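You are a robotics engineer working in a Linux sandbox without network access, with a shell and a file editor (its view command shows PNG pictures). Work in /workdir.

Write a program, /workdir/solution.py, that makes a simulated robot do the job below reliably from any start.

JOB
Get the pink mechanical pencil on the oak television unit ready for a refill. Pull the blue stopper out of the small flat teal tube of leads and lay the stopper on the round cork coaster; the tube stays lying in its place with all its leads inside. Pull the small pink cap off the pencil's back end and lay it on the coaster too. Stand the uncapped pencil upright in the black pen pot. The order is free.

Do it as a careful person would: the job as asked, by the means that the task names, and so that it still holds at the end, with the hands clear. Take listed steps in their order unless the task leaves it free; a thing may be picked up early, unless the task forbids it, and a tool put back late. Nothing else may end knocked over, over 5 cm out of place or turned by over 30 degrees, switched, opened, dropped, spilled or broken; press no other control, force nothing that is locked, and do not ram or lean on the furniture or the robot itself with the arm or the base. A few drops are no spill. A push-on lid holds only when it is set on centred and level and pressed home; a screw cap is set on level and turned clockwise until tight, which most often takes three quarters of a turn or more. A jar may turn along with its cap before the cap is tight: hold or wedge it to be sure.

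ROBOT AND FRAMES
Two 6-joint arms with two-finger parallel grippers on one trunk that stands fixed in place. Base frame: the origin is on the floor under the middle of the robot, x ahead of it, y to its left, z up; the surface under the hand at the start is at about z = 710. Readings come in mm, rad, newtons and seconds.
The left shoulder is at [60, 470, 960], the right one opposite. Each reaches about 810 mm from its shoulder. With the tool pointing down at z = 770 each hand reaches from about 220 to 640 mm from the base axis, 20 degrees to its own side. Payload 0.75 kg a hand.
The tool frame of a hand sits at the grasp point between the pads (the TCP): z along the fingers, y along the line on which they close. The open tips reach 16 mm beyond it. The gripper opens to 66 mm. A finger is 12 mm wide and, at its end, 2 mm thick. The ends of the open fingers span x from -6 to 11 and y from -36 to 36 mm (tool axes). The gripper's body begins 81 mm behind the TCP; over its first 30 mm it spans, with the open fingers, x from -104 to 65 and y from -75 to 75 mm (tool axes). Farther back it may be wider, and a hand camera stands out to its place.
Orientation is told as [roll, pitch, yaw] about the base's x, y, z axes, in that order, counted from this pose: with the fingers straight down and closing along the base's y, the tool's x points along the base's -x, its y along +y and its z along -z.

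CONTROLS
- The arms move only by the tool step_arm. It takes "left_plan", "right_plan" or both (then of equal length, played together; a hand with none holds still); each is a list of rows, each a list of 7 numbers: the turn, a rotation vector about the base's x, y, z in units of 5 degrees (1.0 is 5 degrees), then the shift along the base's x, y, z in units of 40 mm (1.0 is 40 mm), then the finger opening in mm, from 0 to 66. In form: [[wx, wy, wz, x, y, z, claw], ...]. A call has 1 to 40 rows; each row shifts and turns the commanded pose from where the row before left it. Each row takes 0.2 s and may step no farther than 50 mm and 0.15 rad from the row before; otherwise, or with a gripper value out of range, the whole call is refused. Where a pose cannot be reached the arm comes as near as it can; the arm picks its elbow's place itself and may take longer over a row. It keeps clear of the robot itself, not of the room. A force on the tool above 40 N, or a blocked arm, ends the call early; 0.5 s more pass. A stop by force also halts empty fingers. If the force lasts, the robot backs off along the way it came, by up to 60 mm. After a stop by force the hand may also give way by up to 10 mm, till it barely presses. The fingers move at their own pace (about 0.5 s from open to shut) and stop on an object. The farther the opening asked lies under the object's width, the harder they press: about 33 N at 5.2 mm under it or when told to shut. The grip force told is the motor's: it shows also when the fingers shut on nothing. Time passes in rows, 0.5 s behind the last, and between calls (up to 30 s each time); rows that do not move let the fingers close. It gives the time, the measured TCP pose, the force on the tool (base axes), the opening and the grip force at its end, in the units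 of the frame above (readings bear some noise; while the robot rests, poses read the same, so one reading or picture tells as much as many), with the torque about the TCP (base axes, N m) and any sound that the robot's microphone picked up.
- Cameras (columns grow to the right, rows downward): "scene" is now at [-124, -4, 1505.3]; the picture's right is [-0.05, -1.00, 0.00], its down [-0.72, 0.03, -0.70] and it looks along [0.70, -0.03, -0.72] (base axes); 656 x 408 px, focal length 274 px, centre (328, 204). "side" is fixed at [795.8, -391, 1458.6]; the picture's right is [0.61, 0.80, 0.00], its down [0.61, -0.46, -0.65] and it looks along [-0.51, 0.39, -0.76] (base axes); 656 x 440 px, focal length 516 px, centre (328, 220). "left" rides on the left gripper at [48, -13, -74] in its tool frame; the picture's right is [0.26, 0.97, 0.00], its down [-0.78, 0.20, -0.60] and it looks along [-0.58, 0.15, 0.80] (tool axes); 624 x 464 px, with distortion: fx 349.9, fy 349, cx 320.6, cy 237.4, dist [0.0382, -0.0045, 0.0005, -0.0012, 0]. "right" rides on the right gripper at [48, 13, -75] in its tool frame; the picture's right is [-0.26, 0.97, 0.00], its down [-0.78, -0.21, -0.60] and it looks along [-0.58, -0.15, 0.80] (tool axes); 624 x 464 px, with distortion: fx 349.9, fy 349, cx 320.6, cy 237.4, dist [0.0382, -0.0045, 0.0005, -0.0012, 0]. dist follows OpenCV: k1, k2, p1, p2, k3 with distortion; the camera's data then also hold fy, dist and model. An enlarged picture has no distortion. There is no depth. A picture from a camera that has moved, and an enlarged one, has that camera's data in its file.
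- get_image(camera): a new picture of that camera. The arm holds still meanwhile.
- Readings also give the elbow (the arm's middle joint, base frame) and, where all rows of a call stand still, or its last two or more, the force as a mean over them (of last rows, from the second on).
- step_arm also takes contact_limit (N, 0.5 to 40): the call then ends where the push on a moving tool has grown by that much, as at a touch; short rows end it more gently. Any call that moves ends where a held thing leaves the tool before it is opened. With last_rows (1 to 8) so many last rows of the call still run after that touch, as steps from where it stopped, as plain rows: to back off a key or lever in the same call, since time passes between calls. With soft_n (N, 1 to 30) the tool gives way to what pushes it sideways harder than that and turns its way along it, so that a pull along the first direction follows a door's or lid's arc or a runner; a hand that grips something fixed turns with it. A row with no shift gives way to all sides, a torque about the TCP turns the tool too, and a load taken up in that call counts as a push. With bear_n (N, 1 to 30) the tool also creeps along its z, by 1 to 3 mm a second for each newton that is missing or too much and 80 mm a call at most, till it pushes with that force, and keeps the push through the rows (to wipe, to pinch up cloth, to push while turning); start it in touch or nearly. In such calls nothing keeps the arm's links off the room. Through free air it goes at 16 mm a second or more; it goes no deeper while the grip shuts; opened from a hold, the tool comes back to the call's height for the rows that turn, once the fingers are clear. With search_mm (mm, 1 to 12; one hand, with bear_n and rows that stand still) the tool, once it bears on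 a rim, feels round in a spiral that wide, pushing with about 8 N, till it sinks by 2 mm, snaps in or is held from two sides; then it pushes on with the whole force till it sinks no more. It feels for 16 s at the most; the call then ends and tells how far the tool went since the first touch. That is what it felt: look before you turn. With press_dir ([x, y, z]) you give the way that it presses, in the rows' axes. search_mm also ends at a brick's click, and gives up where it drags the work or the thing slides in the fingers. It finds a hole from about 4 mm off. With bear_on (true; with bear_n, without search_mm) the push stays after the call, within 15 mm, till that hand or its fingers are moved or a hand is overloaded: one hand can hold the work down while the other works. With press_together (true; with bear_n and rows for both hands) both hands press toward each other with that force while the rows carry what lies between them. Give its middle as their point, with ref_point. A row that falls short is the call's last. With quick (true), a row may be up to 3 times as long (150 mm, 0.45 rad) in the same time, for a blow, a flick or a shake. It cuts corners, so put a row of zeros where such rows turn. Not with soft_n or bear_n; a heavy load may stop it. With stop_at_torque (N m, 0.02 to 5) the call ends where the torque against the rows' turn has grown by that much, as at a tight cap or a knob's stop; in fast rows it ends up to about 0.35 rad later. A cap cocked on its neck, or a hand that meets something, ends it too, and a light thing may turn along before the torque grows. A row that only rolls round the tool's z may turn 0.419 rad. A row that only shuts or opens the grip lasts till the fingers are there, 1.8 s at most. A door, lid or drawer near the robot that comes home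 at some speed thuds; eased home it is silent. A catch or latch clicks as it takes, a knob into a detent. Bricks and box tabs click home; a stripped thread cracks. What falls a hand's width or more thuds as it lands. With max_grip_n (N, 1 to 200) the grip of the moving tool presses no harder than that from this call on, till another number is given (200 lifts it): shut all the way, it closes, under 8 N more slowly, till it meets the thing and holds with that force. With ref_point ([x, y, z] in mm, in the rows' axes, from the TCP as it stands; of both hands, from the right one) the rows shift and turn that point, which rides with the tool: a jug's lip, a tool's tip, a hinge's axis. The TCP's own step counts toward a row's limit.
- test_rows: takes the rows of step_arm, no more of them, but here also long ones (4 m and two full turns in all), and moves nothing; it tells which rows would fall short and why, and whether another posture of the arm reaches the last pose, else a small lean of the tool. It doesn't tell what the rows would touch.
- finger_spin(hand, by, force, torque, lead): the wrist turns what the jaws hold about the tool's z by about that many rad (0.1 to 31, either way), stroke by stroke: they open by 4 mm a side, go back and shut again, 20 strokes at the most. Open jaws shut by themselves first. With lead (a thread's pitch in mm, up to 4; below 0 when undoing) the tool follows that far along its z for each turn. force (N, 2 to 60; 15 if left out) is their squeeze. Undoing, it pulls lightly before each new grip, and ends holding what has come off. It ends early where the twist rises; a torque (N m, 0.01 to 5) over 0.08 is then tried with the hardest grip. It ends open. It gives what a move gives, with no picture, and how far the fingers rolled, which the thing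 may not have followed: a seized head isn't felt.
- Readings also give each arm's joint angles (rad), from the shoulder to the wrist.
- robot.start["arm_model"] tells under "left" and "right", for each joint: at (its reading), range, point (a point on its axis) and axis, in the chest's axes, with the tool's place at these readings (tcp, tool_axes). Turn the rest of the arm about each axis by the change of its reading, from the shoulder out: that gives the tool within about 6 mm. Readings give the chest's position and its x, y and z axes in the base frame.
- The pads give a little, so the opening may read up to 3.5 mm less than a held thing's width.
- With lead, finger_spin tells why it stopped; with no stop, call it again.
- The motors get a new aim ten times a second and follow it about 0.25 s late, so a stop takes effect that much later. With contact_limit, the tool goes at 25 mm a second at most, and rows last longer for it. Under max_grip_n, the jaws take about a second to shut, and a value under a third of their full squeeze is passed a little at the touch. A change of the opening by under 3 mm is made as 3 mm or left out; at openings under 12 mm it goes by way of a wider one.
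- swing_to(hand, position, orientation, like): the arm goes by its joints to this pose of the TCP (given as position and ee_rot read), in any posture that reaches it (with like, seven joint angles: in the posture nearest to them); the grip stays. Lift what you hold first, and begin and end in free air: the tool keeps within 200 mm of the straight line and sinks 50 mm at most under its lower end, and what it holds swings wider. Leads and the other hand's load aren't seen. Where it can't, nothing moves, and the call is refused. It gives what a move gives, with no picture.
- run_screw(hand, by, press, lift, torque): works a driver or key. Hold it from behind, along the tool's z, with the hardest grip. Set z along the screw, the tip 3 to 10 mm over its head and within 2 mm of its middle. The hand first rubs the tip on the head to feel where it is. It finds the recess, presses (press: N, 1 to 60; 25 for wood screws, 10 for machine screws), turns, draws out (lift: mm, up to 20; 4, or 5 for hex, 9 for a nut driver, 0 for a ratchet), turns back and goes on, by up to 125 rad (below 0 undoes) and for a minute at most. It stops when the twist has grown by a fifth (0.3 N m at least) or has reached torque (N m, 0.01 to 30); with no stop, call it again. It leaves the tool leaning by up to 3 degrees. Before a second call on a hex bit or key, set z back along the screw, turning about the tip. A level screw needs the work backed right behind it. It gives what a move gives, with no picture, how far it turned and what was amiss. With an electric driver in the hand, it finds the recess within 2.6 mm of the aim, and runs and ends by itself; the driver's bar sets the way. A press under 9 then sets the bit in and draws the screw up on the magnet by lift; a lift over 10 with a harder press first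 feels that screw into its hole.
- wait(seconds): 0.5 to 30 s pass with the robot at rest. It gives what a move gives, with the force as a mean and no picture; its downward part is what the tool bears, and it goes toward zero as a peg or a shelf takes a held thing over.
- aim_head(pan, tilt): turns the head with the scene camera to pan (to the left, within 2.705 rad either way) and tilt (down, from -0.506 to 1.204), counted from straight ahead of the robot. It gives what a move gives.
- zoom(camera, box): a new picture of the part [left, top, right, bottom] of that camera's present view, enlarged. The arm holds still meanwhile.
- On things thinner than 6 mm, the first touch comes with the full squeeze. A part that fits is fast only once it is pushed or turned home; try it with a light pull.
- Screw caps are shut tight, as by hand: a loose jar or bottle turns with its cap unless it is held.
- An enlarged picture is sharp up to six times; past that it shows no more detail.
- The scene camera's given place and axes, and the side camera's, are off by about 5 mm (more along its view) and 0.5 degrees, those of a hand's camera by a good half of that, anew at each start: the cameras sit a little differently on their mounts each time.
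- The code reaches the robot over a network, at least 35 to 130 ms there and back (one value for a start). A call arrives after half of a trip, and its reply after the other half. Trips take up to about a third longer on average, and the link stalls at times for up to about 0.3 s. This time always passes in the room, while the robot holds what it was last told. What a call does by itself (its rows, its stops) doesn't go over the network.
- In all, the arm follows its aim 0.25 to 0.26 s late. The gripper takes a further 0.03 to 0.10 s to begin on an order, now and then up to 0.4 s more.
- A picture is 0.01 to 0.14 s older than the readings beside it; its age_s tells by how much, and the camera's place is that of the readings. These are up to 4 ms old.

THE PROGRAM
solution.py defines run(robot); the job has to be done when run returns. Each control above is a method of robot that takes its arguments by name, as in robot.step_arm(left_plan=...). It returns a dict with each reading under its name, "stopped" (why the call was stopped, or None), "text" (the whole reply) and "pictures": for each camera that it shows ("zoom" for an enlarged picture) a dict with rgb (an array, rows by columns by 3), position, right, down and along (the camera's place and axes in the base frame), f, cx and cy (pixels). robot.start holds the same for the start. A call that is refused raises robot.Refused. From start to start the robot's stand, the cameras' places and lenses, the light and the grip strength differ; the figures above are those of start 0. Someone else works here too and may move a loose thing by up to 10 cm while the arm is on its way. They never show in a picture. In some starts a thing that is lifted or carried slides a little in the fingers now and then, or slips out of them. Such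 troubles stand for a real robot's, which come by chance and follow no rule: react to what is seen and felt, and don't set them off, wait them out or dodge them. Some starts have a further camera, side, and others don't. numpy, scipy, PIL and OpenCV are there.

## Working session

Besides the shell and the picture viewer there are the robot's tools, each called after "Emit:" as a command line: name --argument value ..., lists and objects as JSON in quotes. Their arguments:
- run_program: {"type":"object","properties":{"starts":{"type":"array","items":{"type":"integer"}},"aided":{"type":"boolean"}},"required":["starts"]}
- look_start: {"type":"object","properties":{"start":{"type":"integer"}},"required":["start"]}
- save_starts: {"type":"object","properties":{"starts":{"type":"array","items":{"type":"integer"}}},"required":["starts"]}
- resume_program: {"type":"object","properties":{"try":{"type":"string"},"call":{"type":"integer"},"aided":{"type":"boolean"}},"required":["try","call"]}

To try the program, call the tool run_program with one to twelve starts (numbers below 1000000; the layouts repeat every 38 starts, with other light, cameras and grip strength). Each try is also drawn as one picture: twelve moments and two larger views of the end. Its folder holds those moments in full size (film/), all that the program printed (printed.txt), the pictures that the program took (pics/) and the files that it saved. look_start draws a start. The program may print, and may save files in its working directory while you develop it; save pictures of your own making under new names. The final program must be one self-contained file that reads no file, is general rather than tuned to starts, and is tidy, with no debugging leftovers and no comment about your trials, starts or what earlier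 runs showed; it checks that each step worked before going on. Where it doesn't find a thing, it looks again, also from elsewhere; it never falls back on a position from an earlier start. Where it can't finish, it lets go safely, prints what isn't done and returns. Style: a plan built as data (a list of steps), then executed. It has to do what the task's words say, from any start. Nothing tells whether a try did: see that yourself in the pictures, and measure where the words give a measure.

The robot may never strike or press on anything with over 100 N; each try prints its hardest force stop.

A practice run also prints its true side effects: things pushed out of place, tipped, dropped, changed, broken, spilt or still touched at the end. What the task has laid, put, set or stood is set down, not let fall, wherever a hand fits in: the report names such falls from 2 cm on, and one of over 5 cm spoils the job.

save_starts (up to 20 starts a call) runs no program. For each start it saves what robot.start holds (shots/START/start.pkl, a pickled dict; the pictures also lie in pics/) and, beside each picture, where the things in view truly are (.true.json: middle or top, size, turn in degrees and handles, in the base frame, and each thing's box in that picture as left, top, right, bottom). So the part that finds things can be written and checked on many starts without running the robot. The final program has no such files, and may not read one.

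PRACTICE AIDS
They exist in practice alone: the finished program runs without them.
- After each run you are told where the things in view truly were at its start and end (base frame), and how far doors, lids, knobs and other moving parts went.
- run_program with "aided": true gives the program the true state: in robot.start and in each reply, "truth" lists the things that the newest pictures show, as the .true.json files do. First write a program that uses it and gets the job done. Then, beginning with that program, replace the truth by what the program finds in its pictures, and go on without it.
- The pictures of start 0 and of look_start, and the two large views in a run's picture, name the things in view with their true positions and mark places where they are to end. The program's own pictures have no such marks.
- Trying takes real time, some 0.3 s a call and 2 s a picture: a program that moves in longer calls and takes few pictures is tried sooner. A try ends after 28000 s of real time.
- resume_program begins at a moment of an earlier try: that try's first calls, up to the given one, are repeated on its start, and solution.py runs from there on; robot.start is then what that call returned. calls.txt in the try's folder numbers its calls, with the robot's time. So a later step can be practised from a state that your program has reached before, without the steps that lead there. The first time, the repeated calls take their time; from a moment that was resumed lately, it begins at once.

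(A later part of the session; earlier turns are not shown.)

```bash
cd /workdir && cat src/f_job.py
```

```text
# ---------------------------------------------------------------- the job

SURVEYED = ((400, 160), (400, -160), (640, 160), (640, -160))
LOOKOUTS = ((380, 110, 0), (470, 300, -20), (470, 130, -35))    # x, y and degrees for the left hand; mirrored for the right
LIFT = 12.0
ELBOW_DRAW = np.array([0, 3, 5, 0, 0, 0]) / 1000


class Job:
    def __init__(self, robot):
        self.robot = robot
        readings = dict(robot.start)
        self.arms = self.left, self.right = Arm(robot, "left", readings), Arm(robot, "right", readings)
        self.left.other, self.right.other = self.right, self.left
        self.scene = View(robot.start["pictures"]["scene"], 1.0)
        self.gain, self.map = None, None
        self.poses, self.capped = {}, {}
        self.tube_home = None       # where the tube belongs, as long as it may be out of its place
        self.potted = False

    # ------------------------------------------------------------ looking

    def zoom(self, x, y, z=TOP, width=135):
        """The head camera's enlarged picture round a point."""
        rows, columns = self.scene.picture["rgb"].shape[:2]
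        height = width * rows // columns
        u, v = self.scene.project((x, y, z))
        left, top = int(np.clip(u - width / 2, 0, columns - width)), int(np.clip(v - height / 2, 0, rows - height))
        return self.robot.zoom(camera="scene", box=[left, top, left + width, top + height])["pictures"]["zoom"]

    def map_top(self):
        pictures = [self.zoom(x, y) for x, y in SURVEYED]
        self.gain = red_gain(np.vstack([picture["rgb"] for picture in pictures]))
        self.map = TableMap([View(picture, self.gain) for picture in pictures])

    def survey(self):
        """Finds all things anew: with the head camera, and what that doesn't show with the hands' cameras."""
        self.map_top()
        before, self.poses, self.capped = self.poses, {}, {}
        self.find_things(self.map, before)
        for arm in self.arms:
            for lookout in LOOKOUTS:
                if len(self.poses) < len(THINGS):
                    view = self.look_from(arm, *lookout)
                    self.place_view(arm, view, arm.tips, (8, 5, 2.5, 1.5))
                    self.find_things(TableMap([view]), before)
            self.park(arm)
        if self.tube_home is not None and not self.capped.get(TUBE, True) and self.is_in_place(TUBE):
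            self.tube_home = None

    def find_things(self, top, before):
        """Adds the things that are still missing and that these views show."""
        for thing, find in ((COASTER, top.find_coaster), (POT, top.find_pot)):
            pose, score = find()
            if score > 0.3:
                self.poses.setdefault(thing, pose)
        if self.potted and POT in self.poses:
            self.find_potted(top.views)
        for body, cap in CAP_OF.items():
            if body not in self.poses:
                self.find_body(top.views, body, before.get(body))
            if body in self.poses and cap not in self.poses:
                self.find_loose_cap(top.views, body)

    def find_potted(self, views):
        """The pencil's colours show within the pot's outline, and it lies nowhere else."""
        pot = self.poses[POT]
        space = apply(pot @ about_y(-np.pi / 2), np.vstack([rod(0, POT.height, 84, 0), rod(POT.height, 135, 124, 0)]))
        shown = max(view.take_out(space, "pink", "red") for view in views)
        if shown > 60 and not any(match > 0.3 for view in views for _, match in view.search(PENCIL.parts)):
            self.poses[PENCIL], self.capped[PENCIL] = pot @ UPRIGHT, False

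    def find_body(self, views, body, before):
        """Finds a lying body, and whether its cap is on. A bare one points about the way it did before."""
        fits = [(match, view, pose) for view in views for pose, match in view.search(body.parts + seated(body))]
        match, view, pose = max(fits, key=lambda fit: fit[0], default=(0, None, None))
        if match > 0.2 and view.match(seated(body), pose[None])[0] > 0.3:
            self.poses[body], self.poses[CAP_OF[body]], self.capped[body] = pose, pose @ shift(body.seat), True
            return
        way = np.zeros(3) if before is None else before[:3, 0]
        fits = [(match + 0.1 * pose[:3, 0] @ way, pose)
                for view in views for pose, match in view.search(body.parts) if match > 0.2]
        if fits:
            self.poses[body], self.capped[body] = max(fits, key=lambda fit: fit[0])[1], False

    def find_loose_cap(self, views, body):
        cap = CAP_OF[body]
        axis = posts_of(body, self.poses[body])[:-1, :2]
        fits = [(match, view, pose) for view in views for pose, match in view.search(cap.parts, 90 * DEG)
                if match > 0.2 and norm(axis - pose[:2, 3], axis=1).min() > 9]
        if fits:
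            _, view, self.poses[cap] = max(fits, key=lambda fit: fit[0])
            raised, _ = view.locate(cap.parts, shift(z=COASTER.height) @ self.poses[cap])
            if COASTER in self.poses and distance(raised, self.poses[COASTER]) < 50:
                self.poses[cap] = raised

    def look_from(self, arm, x, y, degrees):
        side = np.sign(arm.shoulder[1])
        self.travel(arm, lying(x, side * y, np.pi + side * degrees * DEG, TOP + 170) @ DOWN)
        arm.set_claw(WIDE)
        return arm.view()

    def place_view(self, arm, view, guess, sigmas):
        """Finds the hand over the map from what its camera shows; tells whether that worked."""
        view.pose = guess @ arm.mount
        tips, match, covariance = self.map.align(view, guess, sigmas)
        if match > 0.55:
            arm.learn(tips, covariance)
        view.pose = arm.tips @ arm.mount
        return match > 0.55

    def calibrate(self, arm):
        """Finds the fingertips in the hand's camera, and the hand over the map."""
        for lookout in LOOKOUTS:
            picture = self.look_from(arm, *lookout).picture
            arm.gain = red_gain(picture["rgb"])
            views = [View(picture, arm.gain), View(self.robot.start["pictures"][arm.side], arm.gain)]
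            arm.mount = fingertip_mount(views, arm.mount, WIDE)
            for x, y, turn in sorted(product((0, -25, 25), (0, -25, 25), (0, -0.1, 0.1)), key=np.count_nonzero):
                if self.place_view(arm, views[0], nudged(arm.tips, (x, y, 0, 0, 0, turn)), (8, 5, 2.5, 1.5, 1)):
                    return
        raise Trouble(f"the {arm.side} hand can't find its place over the top")

    def get_ready(self):
        self.clear_hands()
        self.map_top()
        for arm in self.arms:
            self.calibrate(arm)
            self.park(arm)
        self.survey()

    def refit(self, view, thing, turn):
        parts = thing.parts + (seated(thing) if self.capped.get(thing) else ())
        pose, match = view.locate(parts, self.poses[thing], turn=turn)
        if match < 0.15 * max(view.share_shown(parts, pose), 0.1):
            raise Trouble(f"the {thing.name} is not where it was")
        self.poses[thing] = pose

    def check_unmoved(self):
        """No bare wood may show where the pot and the coaster were."""
        things = [thing for thing in (POT, COASTER) if thing in self.poses]
        if things:
            view = View(self.zoom(*np.mean([self.poses[thing][:2, 3] for thing in things], axis=0)), self.gain)
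            for thing in things:
                floor = apply(self.poses[thing], cells(range(-28, 29), range(-28, 29), 4.0))
                if (view.sample(floor, "oak")[0] > 0.7).mean() > 0.15:
                    raise Trouble(f"the {thing.name} has been moved")

    # ------------------------------------------------------------ choosing

    def posts(self, *but):
        """All that stands in the way, but for these things and their caps."""
        but += tuple(CAP_OF[body] for body in but if self.capped.get(body))
        return np.vstack([PLATFORM] + [posts_of(thing, pose) for thing, pose in self.poses.items() if thing not in but])

    @staticmethod
    def cost(arm, tips, posts):
        """How awkward each of these fingertip poses is."""
        flat = tips.reshape(-1, 4, 4)
        cost = strain(arm.joints_to(flat))
        reached = np.isfinite(cost)
        cost[reached] += crowding(HAND, flat[reached], posts) + crowding(PALM, flat[reached], TABLE)
        return cost.reshape(tips.shape[:-2])

    def pulling_costs(self, body, spots):
        """For each spot of the body, the cost of the best pair of grips for pulling its cap, and those grips."""
        holds, pulls, posts = grips_at([body.hold_at]), grips_at([body.pull_at]), self.posts(body)
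        front = (placed(HAND, holds)[..., 0] + HAND[:, 3]).max(axis=1)
        back = (placed(HAND, pulls)[..., 0] - HAND[:, 3]).min(axis=1)
        holding = self.cost(self.left, spots[:, None] @ holds, posts) + poor_sight(holds)
        pulling = self.cost(self.right, spots[:, None] @ pulls, posts) + poor_sight(pulls)
        costs = holding[:, :, None] + pulling[:, None, :] + squeeze((back - front[:, None]) / 35)
        costs = costs.reshape(len(spots), -1)
        hold, pull = np.divmod(costs.argmin(axis=1), len(pulls))
        return costs.min(axis=1), holds[hold], pulls[pull]

    def laying_costs(self, arm, thing, spots, held):
        """The cost of setting a thing down, for each spot and each way of holding it."""
        tips = spots[:, None] @ held
        costs = self.cost(arm, tips, self.posts(thing, COASTER))
        if thing is PENCIL and spots[0, 2, 0] > 0.5:
            costs += np.minimum(self.cost(arm, shift(z=POT.height + 20) @ tips, PLATFORM), 6)
        return costs

    def taking_costs(self, arm, thing, poses, holds, grips):
        """For each pose of a thing and each way to hold it in the end, the cost of the best grip, and that grip."""
        posts = self.posts(thing, COASTER) if poses[0, 2, 3] > TOP + 3 else self.posts(thing)
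        costs = self.cost(arm, poses[:, None] @ grips, posts) + poor_sight(grips)
        costs = costs[:, :, None] + mismatch(thing, grips, holds)
        return costs.min(axis=1), grips[costs.argmin(axis=1)]

    def carrying(self, thing, spots, costs, alongs):
        """The best way to bring a thing to one of these spots: the arm, the grip, the held pose and the spot."""
        pose, holds = self.poses[thing], grips_at(alongs, thing.sides)
        spots, costs, least, best = spots[np.isfinite(costs)], costs[np.isfinite(costs)], np.inf, None
        for arm in self.arms if len(spots) else ():
            (taking,), (grips,) = self.taking_costs(arm, thing, pose[None], holds, grips_at(alongs, thing.sides, SKEWS))
            total = taking + self.laying_costs(arm, thing, spots, holds) + costs[:, None]
            total += turning(arm.joints_to(pose @ grips), arm.joints_to(spots[:, None] @ holds).reshape(*total.shape, 6))
            spot, way = np.unravel_index(np.argmin(total), total.shape)
            if total[spot, way] < least:
                least, best = total[spot, way], (arm, grips[way], holds[way], spots[spot])
        if best is None:
            raise Trouble(f"no hand can bring the {thing.name} there")
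        return best

    def working_spots(self, body):
        """Spots where both hands can get at a body, and their costs. The first is where it lies."""
        pose = self.poses[body]
        spots = np.concatenate([pose[None], spots_round(pose, 60, 10, np.arange(-9, 10) * 10 * DEG),
                                spots_round(MIDDLE, 160, 32, ALL_ROUND)])
        drag = ramp(np.minimum(self.left.along_reach(spots), self.right.along_reach(spots)), 0.2, 0.7)
        if body is TUBE:
            shifted, turned = offsets(spots, pose if self.tube_home is None else self.tube_home)
            upset = shifted / 25 + 2 * ramp(shifted, 40, 50) + turned + 5 * drag
        else:
            shifted, turned = offsets(spots, pose)
            upset = shifted / 150 + turned / 2 + drag
        costs = self.pulling_costs(body, spots)[0] + crowding(balls_of(body), spots, self.posts(body)) + upset
        costs[0] -= 2.0
        return spots, costs

    def coaster_spots(self, cap):
        """Spots on the cap's half of the coaster, and dearer ones on the top from which a hand can bring it there."""
        coaster, holds = self.poses[COASTER], grips_at(cap.carry_at, cap.sides)
        x, y, _ = min((coaster[:3, 3] - arm.shoulder for arm in self.arms), key=norm)
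        half = lying(*coaster[:2, 3], np.arctan2(y, x)) @ shift(y=19 if cap is STOPPER else -19)
        on = spots_round(shift(z=COASTER.height) @ coaster, 42, 6, ALL_ROUND)
        on_costs = (offsets(on, half)[0] / 20) ** 2 + 8 * ramp(offsets(on, coaster)[0], 28, 42) ** 2
        on_costs += crowding(balls_of(cap), on, self.posts(cap, COASTER))
        off = spots_round(MIDDLE, 120, 20, ALL_ROUND)
        onward = [self.taking_costs(arm, cap, off, holds, holds)[0]
                  + (self.laying_costs(arm, cap, on, holds) + on_costs[:, None]).min(axis=0) for arm in self.arms]
        off_costs = np.min(onward, axis=(0, 2)) + 3 + crowding(balls_of(cap) + (0, 0, 0, 12), off, self.posts(cap))
        return np.concatenate([on, off]), np.concatenate([on_costs, off_costs])

    # ------------------------------------------------------------ moving

    def travel(self, arm, end):
        """Up, across at the least height that is clear, and down. An empty hand stays above the pot's height."""
        start, load = arm.tips, arm.load
        if norm(twist_between(start, end) * np.repeat([1, 200], 3)) < 30 and not load:
            return
        balls = np.vstack([HAND, balls_of(load.thing, inverse(load.held))]) if load else HAND
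        tops = placed(HAND, arm.other.tips[None])[0] + HAND[:, 3:] * (0, 0, 1)
        posts = np.vstack([self.posts(load and load.thing), TABLE, np.column_stack([tops, HAND[:, 3]])])
        options = []
        for extra in range(0, 221, 20):
            height = (end[2, 3] if load else TOP + 130) + extra
            above = [shift(z=max(height - pose[2, 3], 0)) @ pose for pose in (start, end)]
            path = np.array([arm.tips_at(q) for q in arm.route(*above, 15)])
            options.append((min(crowding(balls, path, posts).max(), 20) + extra / 50, extra, above))
        *_, above = min(options)
        for pose in (*above, end):
            if norm(twist_between(arm.tips, pose) * np.repeat([1, 200], 3)) > 6:
                arm.glide(pose, *((10.0, 3) if load else (28.0, 12)))

    def park(self, arm):
        self.travel(arm, lying(300, 380 * np.sign(arm.shoulder[1]), np.pi, TOP + 225) @ DOWN)

    def take(self, arm, thing, grip, held):
        """Brings the open fingers down round the thing, by sight, and shuts them on it."""
        self.travel(arm, backed_off(self.poses[thing] @ grip, 110))
        self.check_unmoved()
        arm.set_claw(WIDE)
        for height, turn in ((60, 12 * DEG), (25, 0.0)):
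            arm.settle(backed_off(self.poses[thing] @ grip, height), 4.0)
            view = arm.view()
            self.place_view(arm, view, arm.tips, (5, 2.5, 1.5, 1))
            self.refit(view, thing, turn)
        arm.set_claw(AJAR)
        on_cap = thing not in CAP_OF or grip[0, 3] > thing.seat - 5
        for attempt in range(4):
            if attempt:
                arm.settle(shift(z=14) @ self.poses[thing] @ grip, 4.0)
            arm.come_down(self.poses[thing] @ grip)
            self.refit(arm.view(), thing, 0.0)
            miss = twist_between(grip, inverse(self.poses[thing]) @ arm.tips)
            if np.all(np.abs(miss - (0, 0, 1, 0, 0, 0)) < (1.8 if on_cap else 5.0, 3.0, 4.0, 0.05, 0.07, 0.05)):
                break
        else:
            raise Trouble(f"the fingers can't be lined up on the {thing.name}")
        if thing is TUBE and self.tube_home is None:
            self.tube_home = self.poses[TUBE]
        arm.load = Load(thing, shift(miss[0], 0, miss[2]) @ held, arm.tips)
        arm.shut()
        self.check_held(arm)

    @staticmethod
    def check_held(arm):
        if not arm.is_holding:
            raise Trouble(f"the {arm.load.thing.name} is not in the {arm.side} hand")

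    @staticmethod
    def release(arm):
        """Opens gently and lifts the fingers clear."""
        if arm.load:
            arm.load = None
            arm.set_claw(*(min(arm.opening + more, WIDE) for more in (0, 3.5, 7, 12, 17)))
            arm.glide(shift(z=25) @ arm.tips, 6.0, 5)

    def bring_over(self, arm, spot):
        self.travel(arm, shift(z=LIFT) @ spot @ arm.load.held)
        self.check_held(arm)

    def set_down(self, arm, spot):
        arm.come_down(spot @ arm.load.held)
        self.poses[arm.load.thing] = spot
        self.release(arm)

    def bring_to(self, arm, spot):
        self.bring_over(arm, spot)
        self.check_unmoved()
        self.set_down(arm, spot)

    def carry(self, thing, spots, costs):
        arm, grip, held, spot = self.carrying(thing, spots, costs, thing.carry_at)
        self.take(arm, thing, grip, held)
        self.bring_to(arm, spot)

    def take_back(self, arm):
        """What one hand alone still holds in the air goes back to where it was taken."""
        if arm.is_holding and not arm.other.is_holding and arm.tips[2, 3] > arm.load.taken_at[2, 3] + 6:
            spot = arm.load.taken_at @ inverse(arm.load.held)
            self.bring_over(arm, spot)
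            self.set_down(arm, spot)

    def clear_hands(self):
        for arm in (self.right, self.left):
            for action in (self.take_back, self.take_back, self.release, self.park):
                try:
                    action(arm)
                except Trouble as trouble:
                    print(f"Clearing the {arm.side} hand: {trouble}")

    def pull_apart(self, body):
        """The arm whose reach lies more across the pull winds up, if it can by its shoulder's swing alone.

        The other joints have so much friction that it would add up with the pull to a stop by force.
        The swing holds more than it can pull, so for a tight cap the other arm then draws its elbow in.
        """
        pose = self.poses[body]
        arm = min(self.arms, key=lambda arm: arm.along_reach(pose) / np.sin(arm.joints[2] / 2))
        way = pose[:3, 0] * (1 if arm is self.right else -1)
        start, aim, apart = arm.tips, arm.aimed_joints, distance(self.left.tips, self.right.tips)
        swing = np.sign(np.cross(start[:3, 3] - arm.shoulder, way)[2]) / norm((start[:3, 3] - arm.shoulder)[:2])
        for length in range(4, 104, 4):
            if length > 52:
                arm.other.send([arm.other.aimed_joints + ELBOW_DRAW])
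            elif arm.along_reach(pose) < 0.45:
                arm.send([aim + (swing * length, 0, 0, 0, 0, 0)])
            else:
                arm.follow(arm.joints_to(shift(*length * way) @ start), free=False)
            if distance(self.left.tips, self.right.tips) > apart + 16:
                return
        arm.send(np.linspace(arm.aimed_joints, aim, 10))
        raise Trouble(f"the {CAP_OF[body].name} won't come off")

    # ------------------------------------------------------------ the steps

    def uncap(self, body):
        """The left hand holds the body on the top and the right one its cap; pulled off, the cap is set down.

        A body that they can't both get at is only moved to where they can.
        """
        cap, left, right = CAP_OF[body], self.left, self.right
        spots, costs = self.working_spots(body)
        if costs[0] > costs.min() or np.isinf(costs[0]):
            return self.carry(body, spots[1:], costs[1:])
        _, (hold,), (pull,) = self.pulling_costs(body, spots[:1])
        self.take(left, body, hold, hold)
        self.take(right, body, pull, pull)
        self.pull_apart(body)
        held = shift(-body.seat) @ right.load.held
        right.load = Load(cap, held, right.tips)
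        self.poses[body], self.capped[body] = on_top(left.tips @ inverse(left.load.held)), False
        self.check_held(right)
        self.release(left)
        self.park(left)
        spots, costs = self.coaster_spots(cap)
        costs += self.laying_costs(right, cap, spots, held[None])[:, 0]
        costs += turning(right.joints, right.joints_to(spots @ held)) + offsets(spots, right.tips)[0] / 200
        if np.isfinite(costs.min()):
            self.bring_to(right, spots[np.argmin(costs)])

    def is_uncapped(self, body):
        return not self.capped[body]

    def lay_on_coaster(self, cap):
        self.carry(cap, *self.coaster_spots(cap))

    def is_on_coaster(self, cap):
        return distance(self.poses[cap], self.poses[COASTER]) < 43

    def put_back(self, tube):
        spots = spots_round(self.tube_home, 12, 4, np.arange(-4, 5) * 5 * DEG)
        shifted, turned = offsets(spots, self.tube_home)
        self.carry(tube, spots, shifted / 2 + turned / (3 * DEG))

    def is_in_place(self, tube):
        if self.tube_home is None:
            return True
        (shifted,), (turned,) = offsets(self.poses[tube][None], self.tube_home)
        return shifted < 8 and turned < 10 * DEG

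    def stand_in_pot(self, pencil):
        spots = np.array([self.poses[POT] @ about_z(turn) @ UPRIGHT for turn in ALL_ROUND])
        arm, grip, held, spot = self.carrying(pencil, spots, np.zeros(len(spots)), (50,))
        self.take(arm, pencil, grip, held)
        self.travel(arm, shift(z=POT.height + 20) @ spot @ arm.load.held)
        self.check_held(arm)
        self.check_unmoved()
        self.potted, self.poses[pencil] = True, spot @ inverse(UPRIGHT) @ PROPPED
        arm.glide(shift(z=50) @ spot @ arm.load.held)
        arm.settle(shift(z=13) @ self.poses[pencil] @ arm.load.held, 2.0)
        arm.feel_down(21)
        self.release(arm)

    def is_in_pot(self, pencil):
        return self.poses[pencil][2, 0] > 0.5


# ---------------------------------------------------------------- the plan

@dataclass(frozen=True)
class Step:
    words: str
    things: tuple               # what has to be in sight; the step works on the first
    do: object
    is_done: object
    uncapped: Thing = None      # the body whose cap has to be off first

    def in_sight(self, job):
        return all(thing in job.poses for thing in self.things)

    def holds(self, job):
        return self.in_sight(job) and self.is_done(job, self.things[0])

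    def is_due(self, job):
        ready = self.uncapped is None or not job.capped.get(self.uncapped, True)
        return ready and self.in_sight(job) and not self.holds(job)


PLAN = [
    Step("pull the stopper out of the tube", (TUBE, COASTER), Job.uncap, Job.is_uncapped),
    Step("lay the stopper on the coaster", (STOPPER, COASTER), Job.lay_on_coaster, Job.is_on_coaster, TUBE),
    Step("leave the tube lying in its place", (TUBE,), Job.put_back, Job.is_in_place),
    Step("pull the cap off the pencil", (PENCIL, COASTER), Job.uncap, Job.is_uncapped),
    Step("lay the cap on the coaster", (CAP, COASTER), Job.lay_on_coaster, Job.is_on_coaster, PENCIL),
    Step("stand the pencil in the pot", (PENCIL, POT), Job.stand_in_pot, Job.is_in_pot, PENCIL),
]
TRIES = 6


def execute(plan, job):
    """Always works on the first step that the latest look shows to be due."""
    tries = Counter()
    while due := [step for step in plan if tries[step] < TRIES and step.is_due(job)]:
        step = due[0]
        tries[step] += 1
        try:
            step.do(job, step.things[0])
        except Trouble as trouble:
            print(f"Trying to {step.words}: {trouble}")
        job.clear_hands()
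        job.survey()


def run(robot):
    job = Job(robot)
    try:
        job.get_ready()
        execute(PLAN, job)
    except (Trouble, robot.Refused) as trouble:
        print(f"Giving up: {trouble}")
        job.clear_hands()
    undone = [step.words for step in PLAN if not step.holds(job)]
    print("Not done, or not seen to be done: " + "; ".join(undone) if undone else "Done.")
```

```bash
cd /workdir && cat src/d_arm.py src/e_room.py
```

```text
# ---------------------------------------------------------------- the arms

FINGERTIPS = shift(3.3, 0, 16)      # midway between the fingers' ends, in the tool frame
WIDE, AJAR, SHUT = 66.0, 30.0, 0.0

# Joints: shoulder swing, upper arm from upright, elbow from straight, forearm roll, wrist bend, wrist roll.
LOWEST = np.array([-3.0, -1.5, 0.68, -2.6, 0.2, -2.85])
HIGHEST = np.array([3.0, 1.39, 2.8, 2.6, 2.1, 2.85])
STRAIGHTEST = 0.67      # with a straighter elbow, the joints' friction alone reads as a force that stops the arm
PLAY = np.array([2, 23, 7, 3, 4, 3]) / 1000     # how far friction holds each joint short of its aim

# Errors of the readings: the joints' zeros, then shift and turn of the base, then those of the hand.
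FIRST_DOUBT = np.repeat([0.05, 0.05, 10, 0.006, 2.5, 0.006], 3)
BACKLASH = np.repeat([0.003, 0.012, 0, 0, 0, 0], 3)


@dataclass
class Load:
    thing: Thing
    held: np.ndarray        # the fingertips' pose against the thing
    taken_at: np.ndarray    # their pose when they took it


class Arm:
    """One arm. It learns how far its joints sag under its aim, and how far its readings are off."""

    def __init__(self, robot, side, readings):
        self.robot, self.side, self.readings = robot, side, readings
        model = readings["arm_model"][side]
        shoulder, elbow, wrist, tool = np.array([*model["point"][1:6:2], model["tcp"]]) + readings["chest position"]
        self.shoulder, self.links = shoulder, (norm(elbow - shoulder), norm(wrist - elbow), norm(tool - wrist))
        self.aim, self.claw = self.read_tool(), WIDE
        self.sag, self.play, self.way = np.zeros(6), PLAY, np.zeros(6)
        self.errors, self.doubt, self.last_seen = np.zeros(18), np.diag(FIRST_DOUBT ** 2), self.joints
        self.mount = inverse(self.tips) @ camera_pose(readings["pictures"][side])
        self.gain, self.other, self.load = 1.0, None, None

    def read_tool(self):
        tool = shift(*self.readings[self.side + "_position"])
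        tool[:3, :3] = Rotation.from_euler("xyz", self.readings[self.side + "_ee_rot"]).as_matrix() * (-1, 1, -1)
        return tool

    @property
    def joints(self):
        return self.joints_of(self.read_tool()[None])[0]

    @property
    def aimed_joints(self):
        return self.joints_of(self.aim[None])[0]

    @property
    def tips(self):
        return self.tips_at(self.joints)

    @property
    def opening(self):
        return self.readings[self.side + "_opening"]

    def tool_at(self, q):
        upper, fore, hand = self.links
        return (shift(*self.shoulder) @ about_z(q[0]) @ about_y(q[1]) @ shift(z=upper) @ about_y(q[2]) @ shift(z=fore)
                @ about_z(q[3]) @ about_y(q[4]) @ about_z(q[5]) @ shift(z=hand))

    def joints_of(self, tools, straightest=0.0):
        upper, fore, hand = self.links
        wrist = tools[:, :3, 3] - hand * tools[:, :3, 2] - self.shoulder
        span, swing = norm(wrist, axis=1), np.arctan2(wrist[:, 1], wrist[:, 0])
        bend = np.arccos(np.clip((span ** 2 - upper ** 2 - fore ** 2) / (2 * upper * fore), -1, np.cos(straightest)))
        slope = np.arccos(wrist[:, 2] / span) - np.arctan2(fore * np.sin(bend), upper + fore * np.cos(bend))
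        turn = Rotation.from_euler("ZY", np.column_stack([swing, slope + bend])).as_matrix().transpose(0, 2, 1)
        turn = turn @ tools[:, :3, :3]
        return np.column_stack([swing, slope, bend, np.arctan2(turn[:, 1, 2], turn[:, 0, 2]),
                                np.arccos(np.clip(turn[:, 2, 2], -1, 1)), np.arctan2(turn[:, 2, 1], -turn[:, 2, 0])])

    def tips_at(self, q, change=0.0):
        """Where the fingertips truly are when the joints read q."""
        zeros, base, hand = np.split(self.errors + change, 3)
        return nudged(np.eye(4), base) @ self.tool_at(q + zeros) @ nudged(FINGERTIPS, hand)

    def joints_to(self, tips):
        """What the joints read when the fingertips truly are at these poses, or as near as they may reach."""
        zeros, base, hand = np.split(self.errors, 3)
        tools = inverse(nudged(np.eye(4), base)) @ np.reshape(tips, (-1, 4, 4)) @ inverse(nudged(FINGERTIPS, hand))
        return self.joints_of(tools, STRAIGHTEST + zeros[2]) - zeros

    def learn(self, seen, covariance):
        """A Kalman step on the readings' errors, from a sighting of the fingertips' pose."""
        q, before = self.joints, self.errors
        doubt = self.doubt + np.diag(BACKLASH ** 2) * min(0.1 + norm(q - self.last_seen), 1.0)
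        noise = covariance + np.diag(np.repeat([0.3, 0.002], 3) ** 2)
        for _ in range(3):
            tips = self.tips_at(q)
            slope = np.column_stack([twist_between(tips, self.tips_at(q, 1e-4 * way)) for way in np.eye(18)]) / 1e-4
            gain = doubt @ slope.T @ inverse(slope @ doubt @ slope.T + noise)
            self.errors = before + gain @ (twist_between(tips, seen) + slope @ (self.errors - before))
        self.doubt, self.last_seen = doubt - gain @ slope @ doubt, q

    def view(self):
        view = View(self.robot.get_image(camera=self.side)["pictures"][self.side], self.gain)
        view.pose = self.tips @ self.mount
        return view

    def route(self, start, end, pace):
        """Joint steps of about pace mm along the straight line, or joint by joint where the wrist can't follow that."""
        first, last = self.joints_to([start, end])
        twist = twist_between(start, end)
        count = int(max(norm(twist[:3]), 250 * norm(twist[3:]), 200 * np.abs(last - first).max()) / pace) + 1
        shares = np.linspace(0, 1, count + 1)[:, None]
        path = self.joints_to([nudged(start, step) for step in shares * twist])
        if np.abs(np.diff(path, axis=0)).max() > 0.3 or path[:, 4].min() < 0.15 or np.abs(path).max() > 2.95:
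            path = first + shares * (last - first)
        return np.clip(path[1:], LOWEST - 0.08, HIGHEST + 0.02)

    def send(self, aims, claws=None):
        """Runs one row, or more where the step is long, for each of these joint aims."""
        rows = []
        for q, claw in zip(aims, claws or [self.claw] * len(aims)):
            twist = twist_between(self.aim, self.tool_at(q))
            count = int(max(norm(twist[:3]) / 48, norm(twist[3:]) / 0.14)) + 1
            rows += [[*(twist[3:] / (5 * DEG) / count).tolist(), *(twist[:3] / 40 / count).tolist(), claw]] * count
            self.aim, self.claw = self.tool_at(q), claw
        for first in range(0, len(rows), 40):
            self.readings.update(self.robot.step_arm(**{self.side + "_plan": rows[first:first + 40]}))
            if self.readings["stopped"]:
                self.aim, self.other.aim = self.read_tool(), self.other.read_tool()
                raise Stopped(self.readings["stopped"])

    def follow(self, path, free=True):
        """Leads each joint by its play, then eases off so that it doesn't creep on.

        In free air, what a joint falls short is put down to its sag, or to its play if it has just turned back.
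        """
        start, way, aims = self.joints, np.zeros(6), []
        for before, q in zip([start, *path], path):
            way = np.where(np.abs(q - before) > 0.001, np.sign(q - before), way)
            aims.append(q - self.sag + self.play * way)
        self.send(aims + [aims[-1]] * 2 + [path[-1] - self.sag])
        if free:
            miss, move = self.joints - path[-1], np.abs(path[-1] - start)
            turned_back = (way * self.way < 0) & (move > 0.004) & (move.max() < 0.08)
            play = np.clip(self.play - 0.35 * miss * way * turned_back, 0.75 * PLAY, 1.5 * PLAY)
            self.sag, self.play = self.sag + miss + (play - self.play) * way, play
        self.way = np.where(way == 0, self.way, way)

    def glide(self, end, pace=10.0, steps=3):
        """Moves the fingertips to a pose, in stretches of so many steps; slower if friction stops the outstretched arm."""
        for slower in (1, 2, 4):
            path = self.route(self.tips, end, pace / slower)
            try:
                for stretch in np.array_split(path, -(-len(path) // steps)):
                    self.follow(stretch)
                return
            except Stopped as stop:
                if "force" not in str(stop) or self.joints[2] > 1.0 or slower == 4:
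                    raise

    def settle(self, end, within, tries=4):
        """Moves to a pose and makes up for what it fell short."""
        for _ in range(tries):
            self.glide(end)
            miss = twist_between(self.tips, end)
            if norm(miss[:3]) < within and norm(miss[3:]) < within * DEG:
                return

    def come_down(self, end):
        """Down to a pose at a surface. If the surface stops the hand a little early, that is no sag."""
        self.glide(shift(z=8) @ end)
        sag, play = self.sag, self.play
        self.settle(end, 1.4, 3)
        if self.tips[2, 3] > end[2, 3] + 0.7:
            self.sag, self.play = sag, play

    def feel_down(self, depth):
        """Lowers the hand in small steps till it lags, as at a touch, and takes the pressure off again."""
        start = self.tips
        for lower in range(3, depth + 1, 3):
            self.follow(self.joints_to(shift(z=-lower) @ start), free=False)
            if self.tips[2, 3] > start[2, 3] - lower + 3.5:
                break
        self.follow([self.joints], free=False)

    def set_claw(self, *claws):
        self.send([self.aimed_joints] * len(claws), claws)

    def shut(self):
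        """A thing that turns square between the fingers may be reported as lost; the opening tells whether it is."""
        try:
            self.set_claw(18.0, 14.0, 10.0, SHUT, SHUT)
        except Stopped:
            self.set_claw(SHUT, SHUT)

    @property
    def is_holding(self):
        return self.claw == SHUT and 2.5 < self.opening < 17

    def along_reach(self, poses):
        """The share of a pull along each pose's x that runs toward or away from the shoulder."""
        reach = poses[..., :2, 3] - self.shoulder[:2]
        return np.abs((reach * poses[..., :2, 0]).sum(axis=-1)) / norm(reach, axis=-1)
# ---------------------------------------------------------------- choosing poses

DOWN = np.diag([1.0, -1.0, -1.0, 1.0])
LEANS = np.array([-50, -43, -35, -25, -12, 0, 12, 21, 28, 34, 40]) * DEG
SKEWS = np.array([0, -12, 12, -24, 24]) * DEG
ALL_ROUND = np.arange(24) * 15 * DEG
MIDDLE = lying(400, 0)      # both hands reach this spot with ease

# The hand as balls (x, y, z, radius) in the fingertips' frame: fingers, rail, camera, bracket and wrist.
FINGERS = np.array([(0, side * y, z, radius) for side in (-1, 1)
                    for y, z, radius in ((14, -6, 6), (18, -22, 10), (22, -45, 16), (26, -75, 24))], float)
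PALM = np.array([(x, y, -115, 26) for x in (-17, 17) for y in (-57, -19, 19, 57)]
                + [(52, -15, -100, 16), (52, 15, -100, 16), (-86, 0, -115, 30), (-55, 0, -125, 26),
                   (0, 0, -165, 42), (0, 0, -216, 42)], float)
HAND = np.vstack([FINGERS, PALM])

# What stands in the way is told as upright posts (x, y, top, radius).
PLATFORM = np.array([[-9780, 0, 840, 10000]], float)
TABLE = np.array([[0, 0, TOP + 6, 10000]], float)


def posts_of(thing, pose):
    discs = np.array(thing.footprint, float)
    return np.column_stack([apply(pose, discs * (1, 1, 0) + (0, 0, thing.height)), discs[:, 2]])


def balls_of(thing, pose=np.eye(4)):
    discs = np.array(thing.footprint, float)
    return np.column_stack([apply(pose, discs * (1, 1, 0) + (0, 0, thing.height / 2)), discs[:, 2]])


def placed(balls, poses):
    return balls[:, :3] @ poses[:, :3, :3].transpose(0, 2, 1) + poses[:, None, :3, 3]


def squeeze(room):
    """The cost of having only this share of the room that is wanted."""
    return np.where(room > 0.15, 8 * np.clip(1 - room, 0, 1) ** 2, np.inf)


def crowding(balls, poses, posts):
    """For each pose of the balls, the cost of their nearness to the posts. Tall posts are given more room."""
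    centres, room = placed(balls, poses), np.ones(len(poses))
    for x, y, top, radius in posts:
        beside = np.maximum(np.hypot(centres[..., 0] - x, centres[..., 1] - y) - radius, 0)
        gap = np.hypot(beside, np.maximum(centres[..., 2] - top, 0)) - balls[:, 3]
        room = np.minimum(room, gap.min(axis=1) / min(top - TOP + 6, 28))
    return squeeze(room)


def strain(joints):
    """For each posture, the cost of its nearness to the joints' limits."""
    room = np.minimum(joints - LOWEST, HIGHEST - joints) / (0.2, 0.15, 0.32, 0.5, 0.35, 0.3)
    return np.where(room.min(axis=1) > 0, 3 * (np.clip(1 - room, 0, 1) ** 2).sum(axis=1), np.inf)


def grip_pose(along, facing, lean):
    """The fingertips against a lying thing, just over the surface. The hand's camera faces a way and is raised by lean."""
    return shift(along, 0, 0.5 + 5 * abs(np.sin(lean))) @ about_z(facing) @ about_y(-lean) @ DOWN


def grips_at(alongs, sides=2, skews=(0.0,)):
    return np.array([grip_pose(along, skew + 2 * np.pi * side / sides, lean)
                     for skew in skews for along in alongs for side in range(sides) for lean in LEANS])


def backed_off(tips, length):
    """Straight up from a grip, or back along the fingers where the camera would lose sight of the thing."""
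    return shift(z=length) @ tips if tips[2, 0] > 0 else tips @ shift(z=-length)


def mismatch(thing, grips, holds):
    """The cost of taking a thing with each grip and setting it down as if held in each of these ways.

    A grip that is askew turns the thing square to the fingers as they shut. A cap may be set down on its edge.
    """
    skew = np.arccos(np.clip(grips[:, :3, 1] @ holds[:, :3, 1].T, -1, 1))
    tilt = np.abs(np.arcsin(grips[:, None, 2, 0]) - np.arcsin(holds[:, 2, 0]))
    allowed = (grips[:, None, 0, 3] == holds[:, 0, 3]) & (skew < 25 * DEG) & (tilt < (1 if thing in CAP_OF else 45) * DEG)
    return np.where(allowed, 6 * skew + 2 * (tilt / (35 * DEG)) ** 2, np.inf)


def turning(joints, later):
    return 0.15 * ((later - joints) ** 2).sum(axis=-1)


def poor_sight(grips):
    """The cost of a low camera, which sees the top at a flat angle."""
    return np.interp(np.arcsin(grips[:, 2, 0]) / DEG, (-50, -35, -25, -12, 0, 20), (10, 5, 1.6, 0.4, 0.1, 0))


def spots_round(pose, reach, spacing, turns):
    """Lying poses on a grid round this one, at each of these turns from it."""
    steps = np.arange(-reach, reach + 1, spacing)
    return np.array([shift(x, y) @ pose @ about_z(turn) for x in steps for y in steps for turn in turns
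                     if np.hypot(x, y) <= reach])


def offsets(spots, pose):
    """How far each spot is shifted and how far it is turned from a pose."""
    turned = wrap(np.arctan2(spots[:, 1, 0], spots[:, 0, 0]) - heading_of(pose))
    return norm(spots[:, :2, 3] - pose[:2, 3], axis=1), np.abs(turned)
```

```bash
cd /workdir && cat dev/e.sh dev/x_head.py dev/x_exp.py dev/x_first.py dev/tail.py; cat dev/pulls.py; cat dev/pulls3.py
```

```text
#!/bin/bash
cd /workdir; cat dev/x_head.py dev/x_exp.py > solution.py; echo "def EXP(x, robot, z):" >> solution.py; sed 's/^/    /' >> solution.py
import numpy as np
np.set_printoptions(precision=1, suppress=True)
class X:
    def __init__(s, robot): s.r = robot; s.d = robot.start; s.cmd = np.array(s.d['left_position'], float); s.w = 0
    def show(s, w):
        d = s.d; L, R = np.array(d['left_position']), np.array(d['right_position'])
        print(w, L, np.round(d['left_contact_force']).astype(int), '|', R, np.round(d['right_contact_force']).astype(int), 'd%.1f' % np.linalg.norm(L - R), d['left_opening'], d['right_opening'], (d.get('stopped') or '')[:70], 'POP' if 'pop' in d.get('text', '') else '')
        return 'pop' in d.get('text', '') or bool(d.get('stopped'))
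    def go(s, w, l=None, r=None, **k):
        a = {n: [[*np.array(v[3:] or (0, 0, 0), float) / np.radians(5), *np.array(v[:3]) / 40, 0.0] for v in p] for n, p in (('left_plan', l), ('right_plan', r)) if p}
        a = {n: [[float(x) for x in row] for row in p] for n, p in a.items()}
        s.d = s.r.step_arm(**a, **k); return s.show(w)
    def swing(s, mm):
        rel = s.cmd[:2] - (60, 470); a = mm / np.linalg.norm(rel); c, n = np.cos(a), np.sin(a)
        d = np.array([c * rel[0] - n * rel[1], n * rel[0] + c * rel[1]]) - rel; s.cmd[:2] += d; s.w += mm
        return (d[0], d[1], 0, 0, 0, a)
from scipy.spatial.transform import Rotation
def toolz(d, side): return (Rotation.from_euler('xyz', d[side + '_ee_rot']).as_matrix() * (-1, 1, -1))[:, 2]
def yaws(d): return np.degrees([d['left_ee_rot'][2], d['right_ee_rot'][2] + np.pi])
def ramp_up(x, first=16, step=2, last=78, each=None, **k):
    x.go('w%d' % first, l=[x.swing(8) for i in range(first // 8)], **k)
    show, X.show = X.show, lambda s, w: 'pop' in s.d.get('text', '') or bool(s.d.get('stopped'))
    while x.w < last:
        prev = x.d
        if x.go('', l=[x.swing(step)]) or (each and each(x)): break
    X.show = show; now, x.d = x.d, prev; x.show('before'); print(yaws(x.d), x.d['left_grasp_force'], x.d['right_grasp_force']); x.d = now; x.show('w%d' % x.w)
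def run(robot):
    x = X(robot); z = toolz(x.d, 'right'); x.show('start'); print(yaws(x.d))
    EXP(x, robot, z)
import cv2
IMS = []
def pic(robot):
    IMS.append(robot.zoom(camera='right', box=[258, 115, 412, 225])['pictures']['zoom']['rgb'])
    im = np.hstack(IMS); cv2.imwrite('z.png', cv2.resize((255 * (im[..., ::-1] / 255.) ** 0.6).astype(np.uint8), None, fx=.6, fy=.6))
def regrip(x, robot, forward, **k):
    def row(v, c, n=1): x.d = robot.step_arm(right_plan=[[0, 0, 0, *[float(a) / 40 for a in v], c]] * n)
    row((0, 0, 0), 18, 3); p0 = np.array(x.d['right_position']); u = np.array([.77, .64, 0])
    for i in range(10):
        if (np.array(x.d['right_position']) - p0) @ u * np.sign(forward) > abs(forward) - .4: break
        row(u * np.sign(forward) * .6, 18, 2)
    for i in range(3): row((0, 0, -1.5), 18, 2)
    row((0, 0, 3), 18, 2)
    x.d = robot.step_arm(right_plan=[[0, 0, 0, 0, 0, 0, 0]] * 6, **k)
    print('moved', np.array(x.d['right_position']) - p0, x.d['right_grasp_force']); x.show('shut')
def joints(x, side, shoulder=0.0, elbow=0.0):
    p = np.array(x.d[side + '_position']); s = np.array([60, 470 if side == 'left' else -470, 960.]); e = np.array(x.d[side + '_elbow'])
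    u = (e - s)[:2] / np.linalg.norm((e - s)[:2]); ax = np.array([-u[1], u[0], 0])
    return (*(np.cross(ax * shoulder, p - s) + np.cross(ax * elbow, p - e)), *(ax * (shoulder + elbow)))

def execute(plan, job):
    pulls = Job.pull_apart
    def once(self, body):
        try: pulls(self, body); print('popped')
        except Trouble as t: print(str(t)[:90])
        raise SystemExit
    Job.pull_apart = once
    try:
        for i in range(4):
            try: job.uncap(TUBE)
            except Trouble as t: print(t)
            job.clear_hands(); job.survey()
    except SystemExit: pass


# ======== development tracer
import pickle, traceback, time
np.set_printoptions(linewidth=220, suppress=True, precision=1)
_T = dict(f=None, robot=None, n=0, truth={}, views=[], job=None)
def note(*a):
    if _T['f'] is None: _T['f'] = open('trace.txt', 'w')
    print('#%d' % _T['n'], *a, file=_T['f'], flush=True)
def _xyh(p): return '(%.1f,%.1f,%.1f,%.1f°)' % (*p[:3, 3], heading_of(p) / DEG)
def _tw(t): return '%s %s°' % (t[:3], t[3:] / DEG)
class _R:
    def __init__(s, r): s.r = r; s.start = r.start; s.Refused = r.Refused
    def __getattr__(s, k):
        f = getattr(s.r, k)
        def g(**kw):
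            _T['n'] += 1
            r = f(**kw)
            for t in r.get('truth') or []: _T['truth'][t['name']] = (_T['n'], t)
            _T['last'] = r
            if r.get('stopped'): note('STOPPED', r['stopped'])
            for l in r['text'].split('\n'):
                if k == 'step_arm' and not l.startswith(('clock', 'left_', 'right_', 'chest', 'head pan', 'stops so far', 'left joints', 'right joints', 'truth')): note('TEXT', l[:250])
            return r
        return g
def _wrap(cls, name, before=None, after=None):
    f = getattr(cls, name)
    def g(self, *a, **k):
        c = before(self, *a, **k) if before else None
        r = f(self, *a, **k)
        if after: after(self, r, c, *a, **k)
        return r
    setattr(cls, name, g)
def _follow(self, r, c, path, free=True):
    rd = self.readings
    note('  ', self.side[0], 'n%d' % len(path), 'F' if free else 'c', _xyh(self.tips), 'miss', _tw(twist_between(self.tips_at(path[-1]), self.tips)), 'sag', (self.sag * 1e3).round().astype(int), 'w%.0f' % (self.play[1] * 1e3), 'F', np.round(rd[self.side + '_contact_force']).astype(int), 'o', self.opening,
         *(('other', _xyh(o.tips), np.round(rd[o.side + '_contact_force']).astype(int), o.opening) for o in _T['job'].arms if o is not self and o.claw == SHUT), 't%.0f' % rd['clock'])
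_wrap(Arm, 'follow', after=_follow)
_wrap(Arm, 'set_claw', after=lambda s, r, c, *a: note('claw', s.side[0], np.round(a, 1), '->', s.opening, s.readings[s.side + '_grasp_force'], _xyh(s.tips)))
_wrap(Arm, 'learn', before=lambda s, seen, cov: note('learn', s.side[0], _tw(twist_between(s.tips, seen)), 'sd', np.sqrt(np.diag(cov))[:3]))
_wrap(TableMap, 'align', after=lambda s, r, c, *a: note('align cc %.2f' % r[1]))
def _keep(kind, view, **k):
    _T['views'].append(dict(kind=kind, n=_T['n'], picture=view.picture, pose=view.pose.copy(), truth=dict(_T['truth']), **k))
def _loc(view, r, c, parts, guess, *a, **k):
    if _T.get('refit'): note('locate %.2f' % r[1], _xyh(r[0]), 'moved', _xyh(inverse(guess) @ r[0])); _keep('hand', view, guess=guess, found=r, parts=parts)
_wrap(View, 'locate', after=_loc)
_wrap(Job, 'refit', before=lambda *a: _T.update(refit=1), after=lambda *a: _T.update(refit=0))
_wrap(Arm, 'send', after=lambda s, r, c, aims, claws=None: _T['views'].append(dict(kind='send', n=_T['n'], side=s.side, aims=np.array(aims), q=s.joints, q0=c, claws=claws)), before=lambda s, *a: s.joints)
_wrap(Job, 'take', before=lambda s, arm, thing, g, h: note('TAKE', arm.side, thing.name, _xyh(s.poses[thing]), 'x%.0f f%.0f l%.0f' % (g[0, 3], heading_of(g) / DEG, np.arcsin(g[2, 0]) / DEG), np.round(arm.joints_to(s.poses[thing] @ g)[0] * 100)))
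_wrap(Job, 'set_down', before=lambda s, arm, spot: note('SET', arm.side, arm.load.thing.name, _xyh(spot), np.round(arm.joints_to(spot @ arm.load.held)[0] * 100)))
_wrap(Job, 'pull_apart', before=lambda s, b: (note('PULL', b.name, '%.2f %.2f' % tuple(a.along_reach(s.poses[b]) for a in s.arms)), _T.update(pull=1)), after=lambda *a: _T.update(pull=0))
_wrap(Arm, 'send', after=lambda s, *a: _T.get('pull') and s.claw == SHUT and note('   pull', *('%s %s o%.1f' % (_xyh(a.tips), np.round(s.readings[a.side + '_contact_force']).astype(int), a.opening) for a in _T['job'].arms), 'd%.1f' % distance(s.tips, s.other.tips)))
_wrap(Job, 'look_from', before=lambda s, arm, *a: note('LOOK', arm.side, a))
_wrap(Job, 'calibrate', after=lambda s, r, c, arm: note('CAL', arm.side, arm.errors[:6] * 1e3, arm.errors[6:9], arm.mount[:3, 3]))
def _survey(s, r, c):
    note('SURVEY', *('%s%s' % (t.name, _xyh(p)) for t, p in s.poses.items()), [b.name for b in s.capped if s.capped[b]])
    if _T['truth']: note('TRUTH', *('%s(%.0f,%.0f,%.0f y%.0f t%.0f)' % (k.replace('mechanical ', '').replace('fine pencil ', ''), *t['centre'], t.get('yaw', 0), t.get('tilt', 0)) for k, (n, t) in _T['truth'].items() if n > _T['n'] - 4 and 'button' not in k))
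    for v in s.map.views: _keep('scene', v, poses={t.name: p for t, p in s.poses.items()})
_wrap(Job, 'survey', after=_survey, before=lambda s: _T.update(refit=0))
_wrap(Job, '__init__', after=lambda s, r, c, robot: _T.update(job=s))
_run, _print = run, print
def run(robot):
    t = time.time()
    try: _run(_R(robot))
    except Exception: print(traceback.format_exc()[-1500:])
    finally:
        for a in _T['job'].arms: note('END', a.side, a.errors[:6] * 1e3, a.errors[6:9])
        note('real %.0f s, cpu %.0f' % (time.time() - t, time.process_time()))
        pickle.dump(_T['views'], open('views.pkl', 'wb'))
_ti = Trouble.__init__
def _tinit(s, *a): _ti(s, *a); _T.update(pull=0); note('TROUBLE', *a)
Trouble.__init__ = _tinit
import glob,re,sys,numpy as np
num=lambda s:[float(x) for x in re.findall(r'-?\d+\.?\d*',s)]
for f in sorted(glob.glob('runs/%s/trace.txt'%sys.argv[1])):
    L=open(f).read().split('\n'); out=[]
    for i,l in enumerate(L):
        if ' PULL '+(sys.argv[2] if len(sys.argv)>2 else 'lead') in l:
            loc=num([x for x in L[:i] if ' locate ' in x][-1])[2:6]; c=[x for x in L[:i] if 'claw r' in x][-1]; t=num(c[c.rindex('('):]); o=num(c[c.index('->'):])[0]
            cl=[x for x in L[:i] if 'claw l' in x][-1]; tl=num(cl[cl.rindex('('):])
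            a=np.radians(loc[3]); al=(t[0]-loc[0])*np.cos(a)+(t[1]-loc[1])*np.sin(a)
            lean=[x for x in L[:i] if 'TAKE right' in x][-1].split(' [')[0].split()[-1]
            e=[x for x in L[i:] if 'heard: pop' in x or 'TROUBLE' in x][0]; n=4*(int(e.split()[0][1:])-int(l.split()[0][1:]))
            out.append('%s x%.1f z%.1f(l %.1f) o%.1f %s%d'%(lean,al,t[2]-710,tl[2]-710,o,'pop' if 'pop' in e else 'slip' if 'left the' in e else 'NO',n))
    print(f[5:-10],' | '.join(out))
import glob,re,sys,numpy as np
num=lambda s:[float(x) for x in re.findall(r'-?\d+\.?\d*',s)]
w=lambda a:(a+180)%360-180
for f in sorted(glob.glob('runs/%s/trace.txt'%sys.argv[1])):
    L=open(f).read().split('\n')
    for i,l in enumerate(L):
        if ' PULL lead' in l:
            e=[(j,x) for j,x in enumerate(L) if j>i and ('heard: pop' in x or 'TROUBLE' in x)]
            if not e: continue
            j,e=e[0]; n=4*(int(e.split()[0][1:])-int(l.split()[0][1:]))
            p=[x for x in L[i:j] if '   pull' in x]
            if not p: continue
            loc=num([x for x in L[:i] if ' locate ' in x][-1])[2:6]
            s=''
            for x in (p[0],p[min(len(p)-1,6)]):
                a,b=[num(t) for t in re.findall(r'\(.*?\)',x)]
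                h=np.radians(a[3]); d=np.array(b[:2])-a[:2]
                s+=' | al%.1f lat%.1f dz%.1f dyaw%.1f lineL%.1f'%(d@[np.cos(h),np.sin(h)],d@[-np.sin(h),np.cos(h)],b[2]-a[2],w(b[3]-180-a[3]),w(np.degrees(np.arctan2(d[1],d[0]))-a[3]))
            a0=num(re.findall(r'\(.*?\)',p[0])[0]); b0=num(re.findall(r'\(.*?\)',p[0])[1])
            print(f[5:-10].replace('start',''),'%s%d'%('pop' if 'pop' in e else 'slip' if 'left the' in e else 'NO',n),'tube-L %.1f R-tube %.1f'%(w(loc[3]-a0[3]),w(b0[3]-180-loc[3])),s,re.findall(r'o\d+\.\d',p[0]),[x for x in L[:i] if 'TAKE left' in x][-1].split(' [')[0].split()[-1],[x for x in L[:i] if 'TAKE right' in x][-1].split(' [')[0].split()[-1])
```

```bash
cd /workdir && python3 dev/pulls.py '039_*' | cut -c1-260 | head -120
```

```text
039_start42 l34 x38.0 z6.1(l 5.6) o10.9 pop64
039_start52 l34 x39.3 z4.0(l 3.5) o11.1 slip52
039_start55 l34 x38.3 z3.0(l 2.3) o10.9 NO72
039_start57 l34 x39.1 z3.4(l 2.2) o10.8 NO64
039_start58 l34 x38.3 z4.2(l 3.2) o10.8 NO60
039_start60 l28 x37.2 z4.1(l 5.1) o11.2 pop76
```

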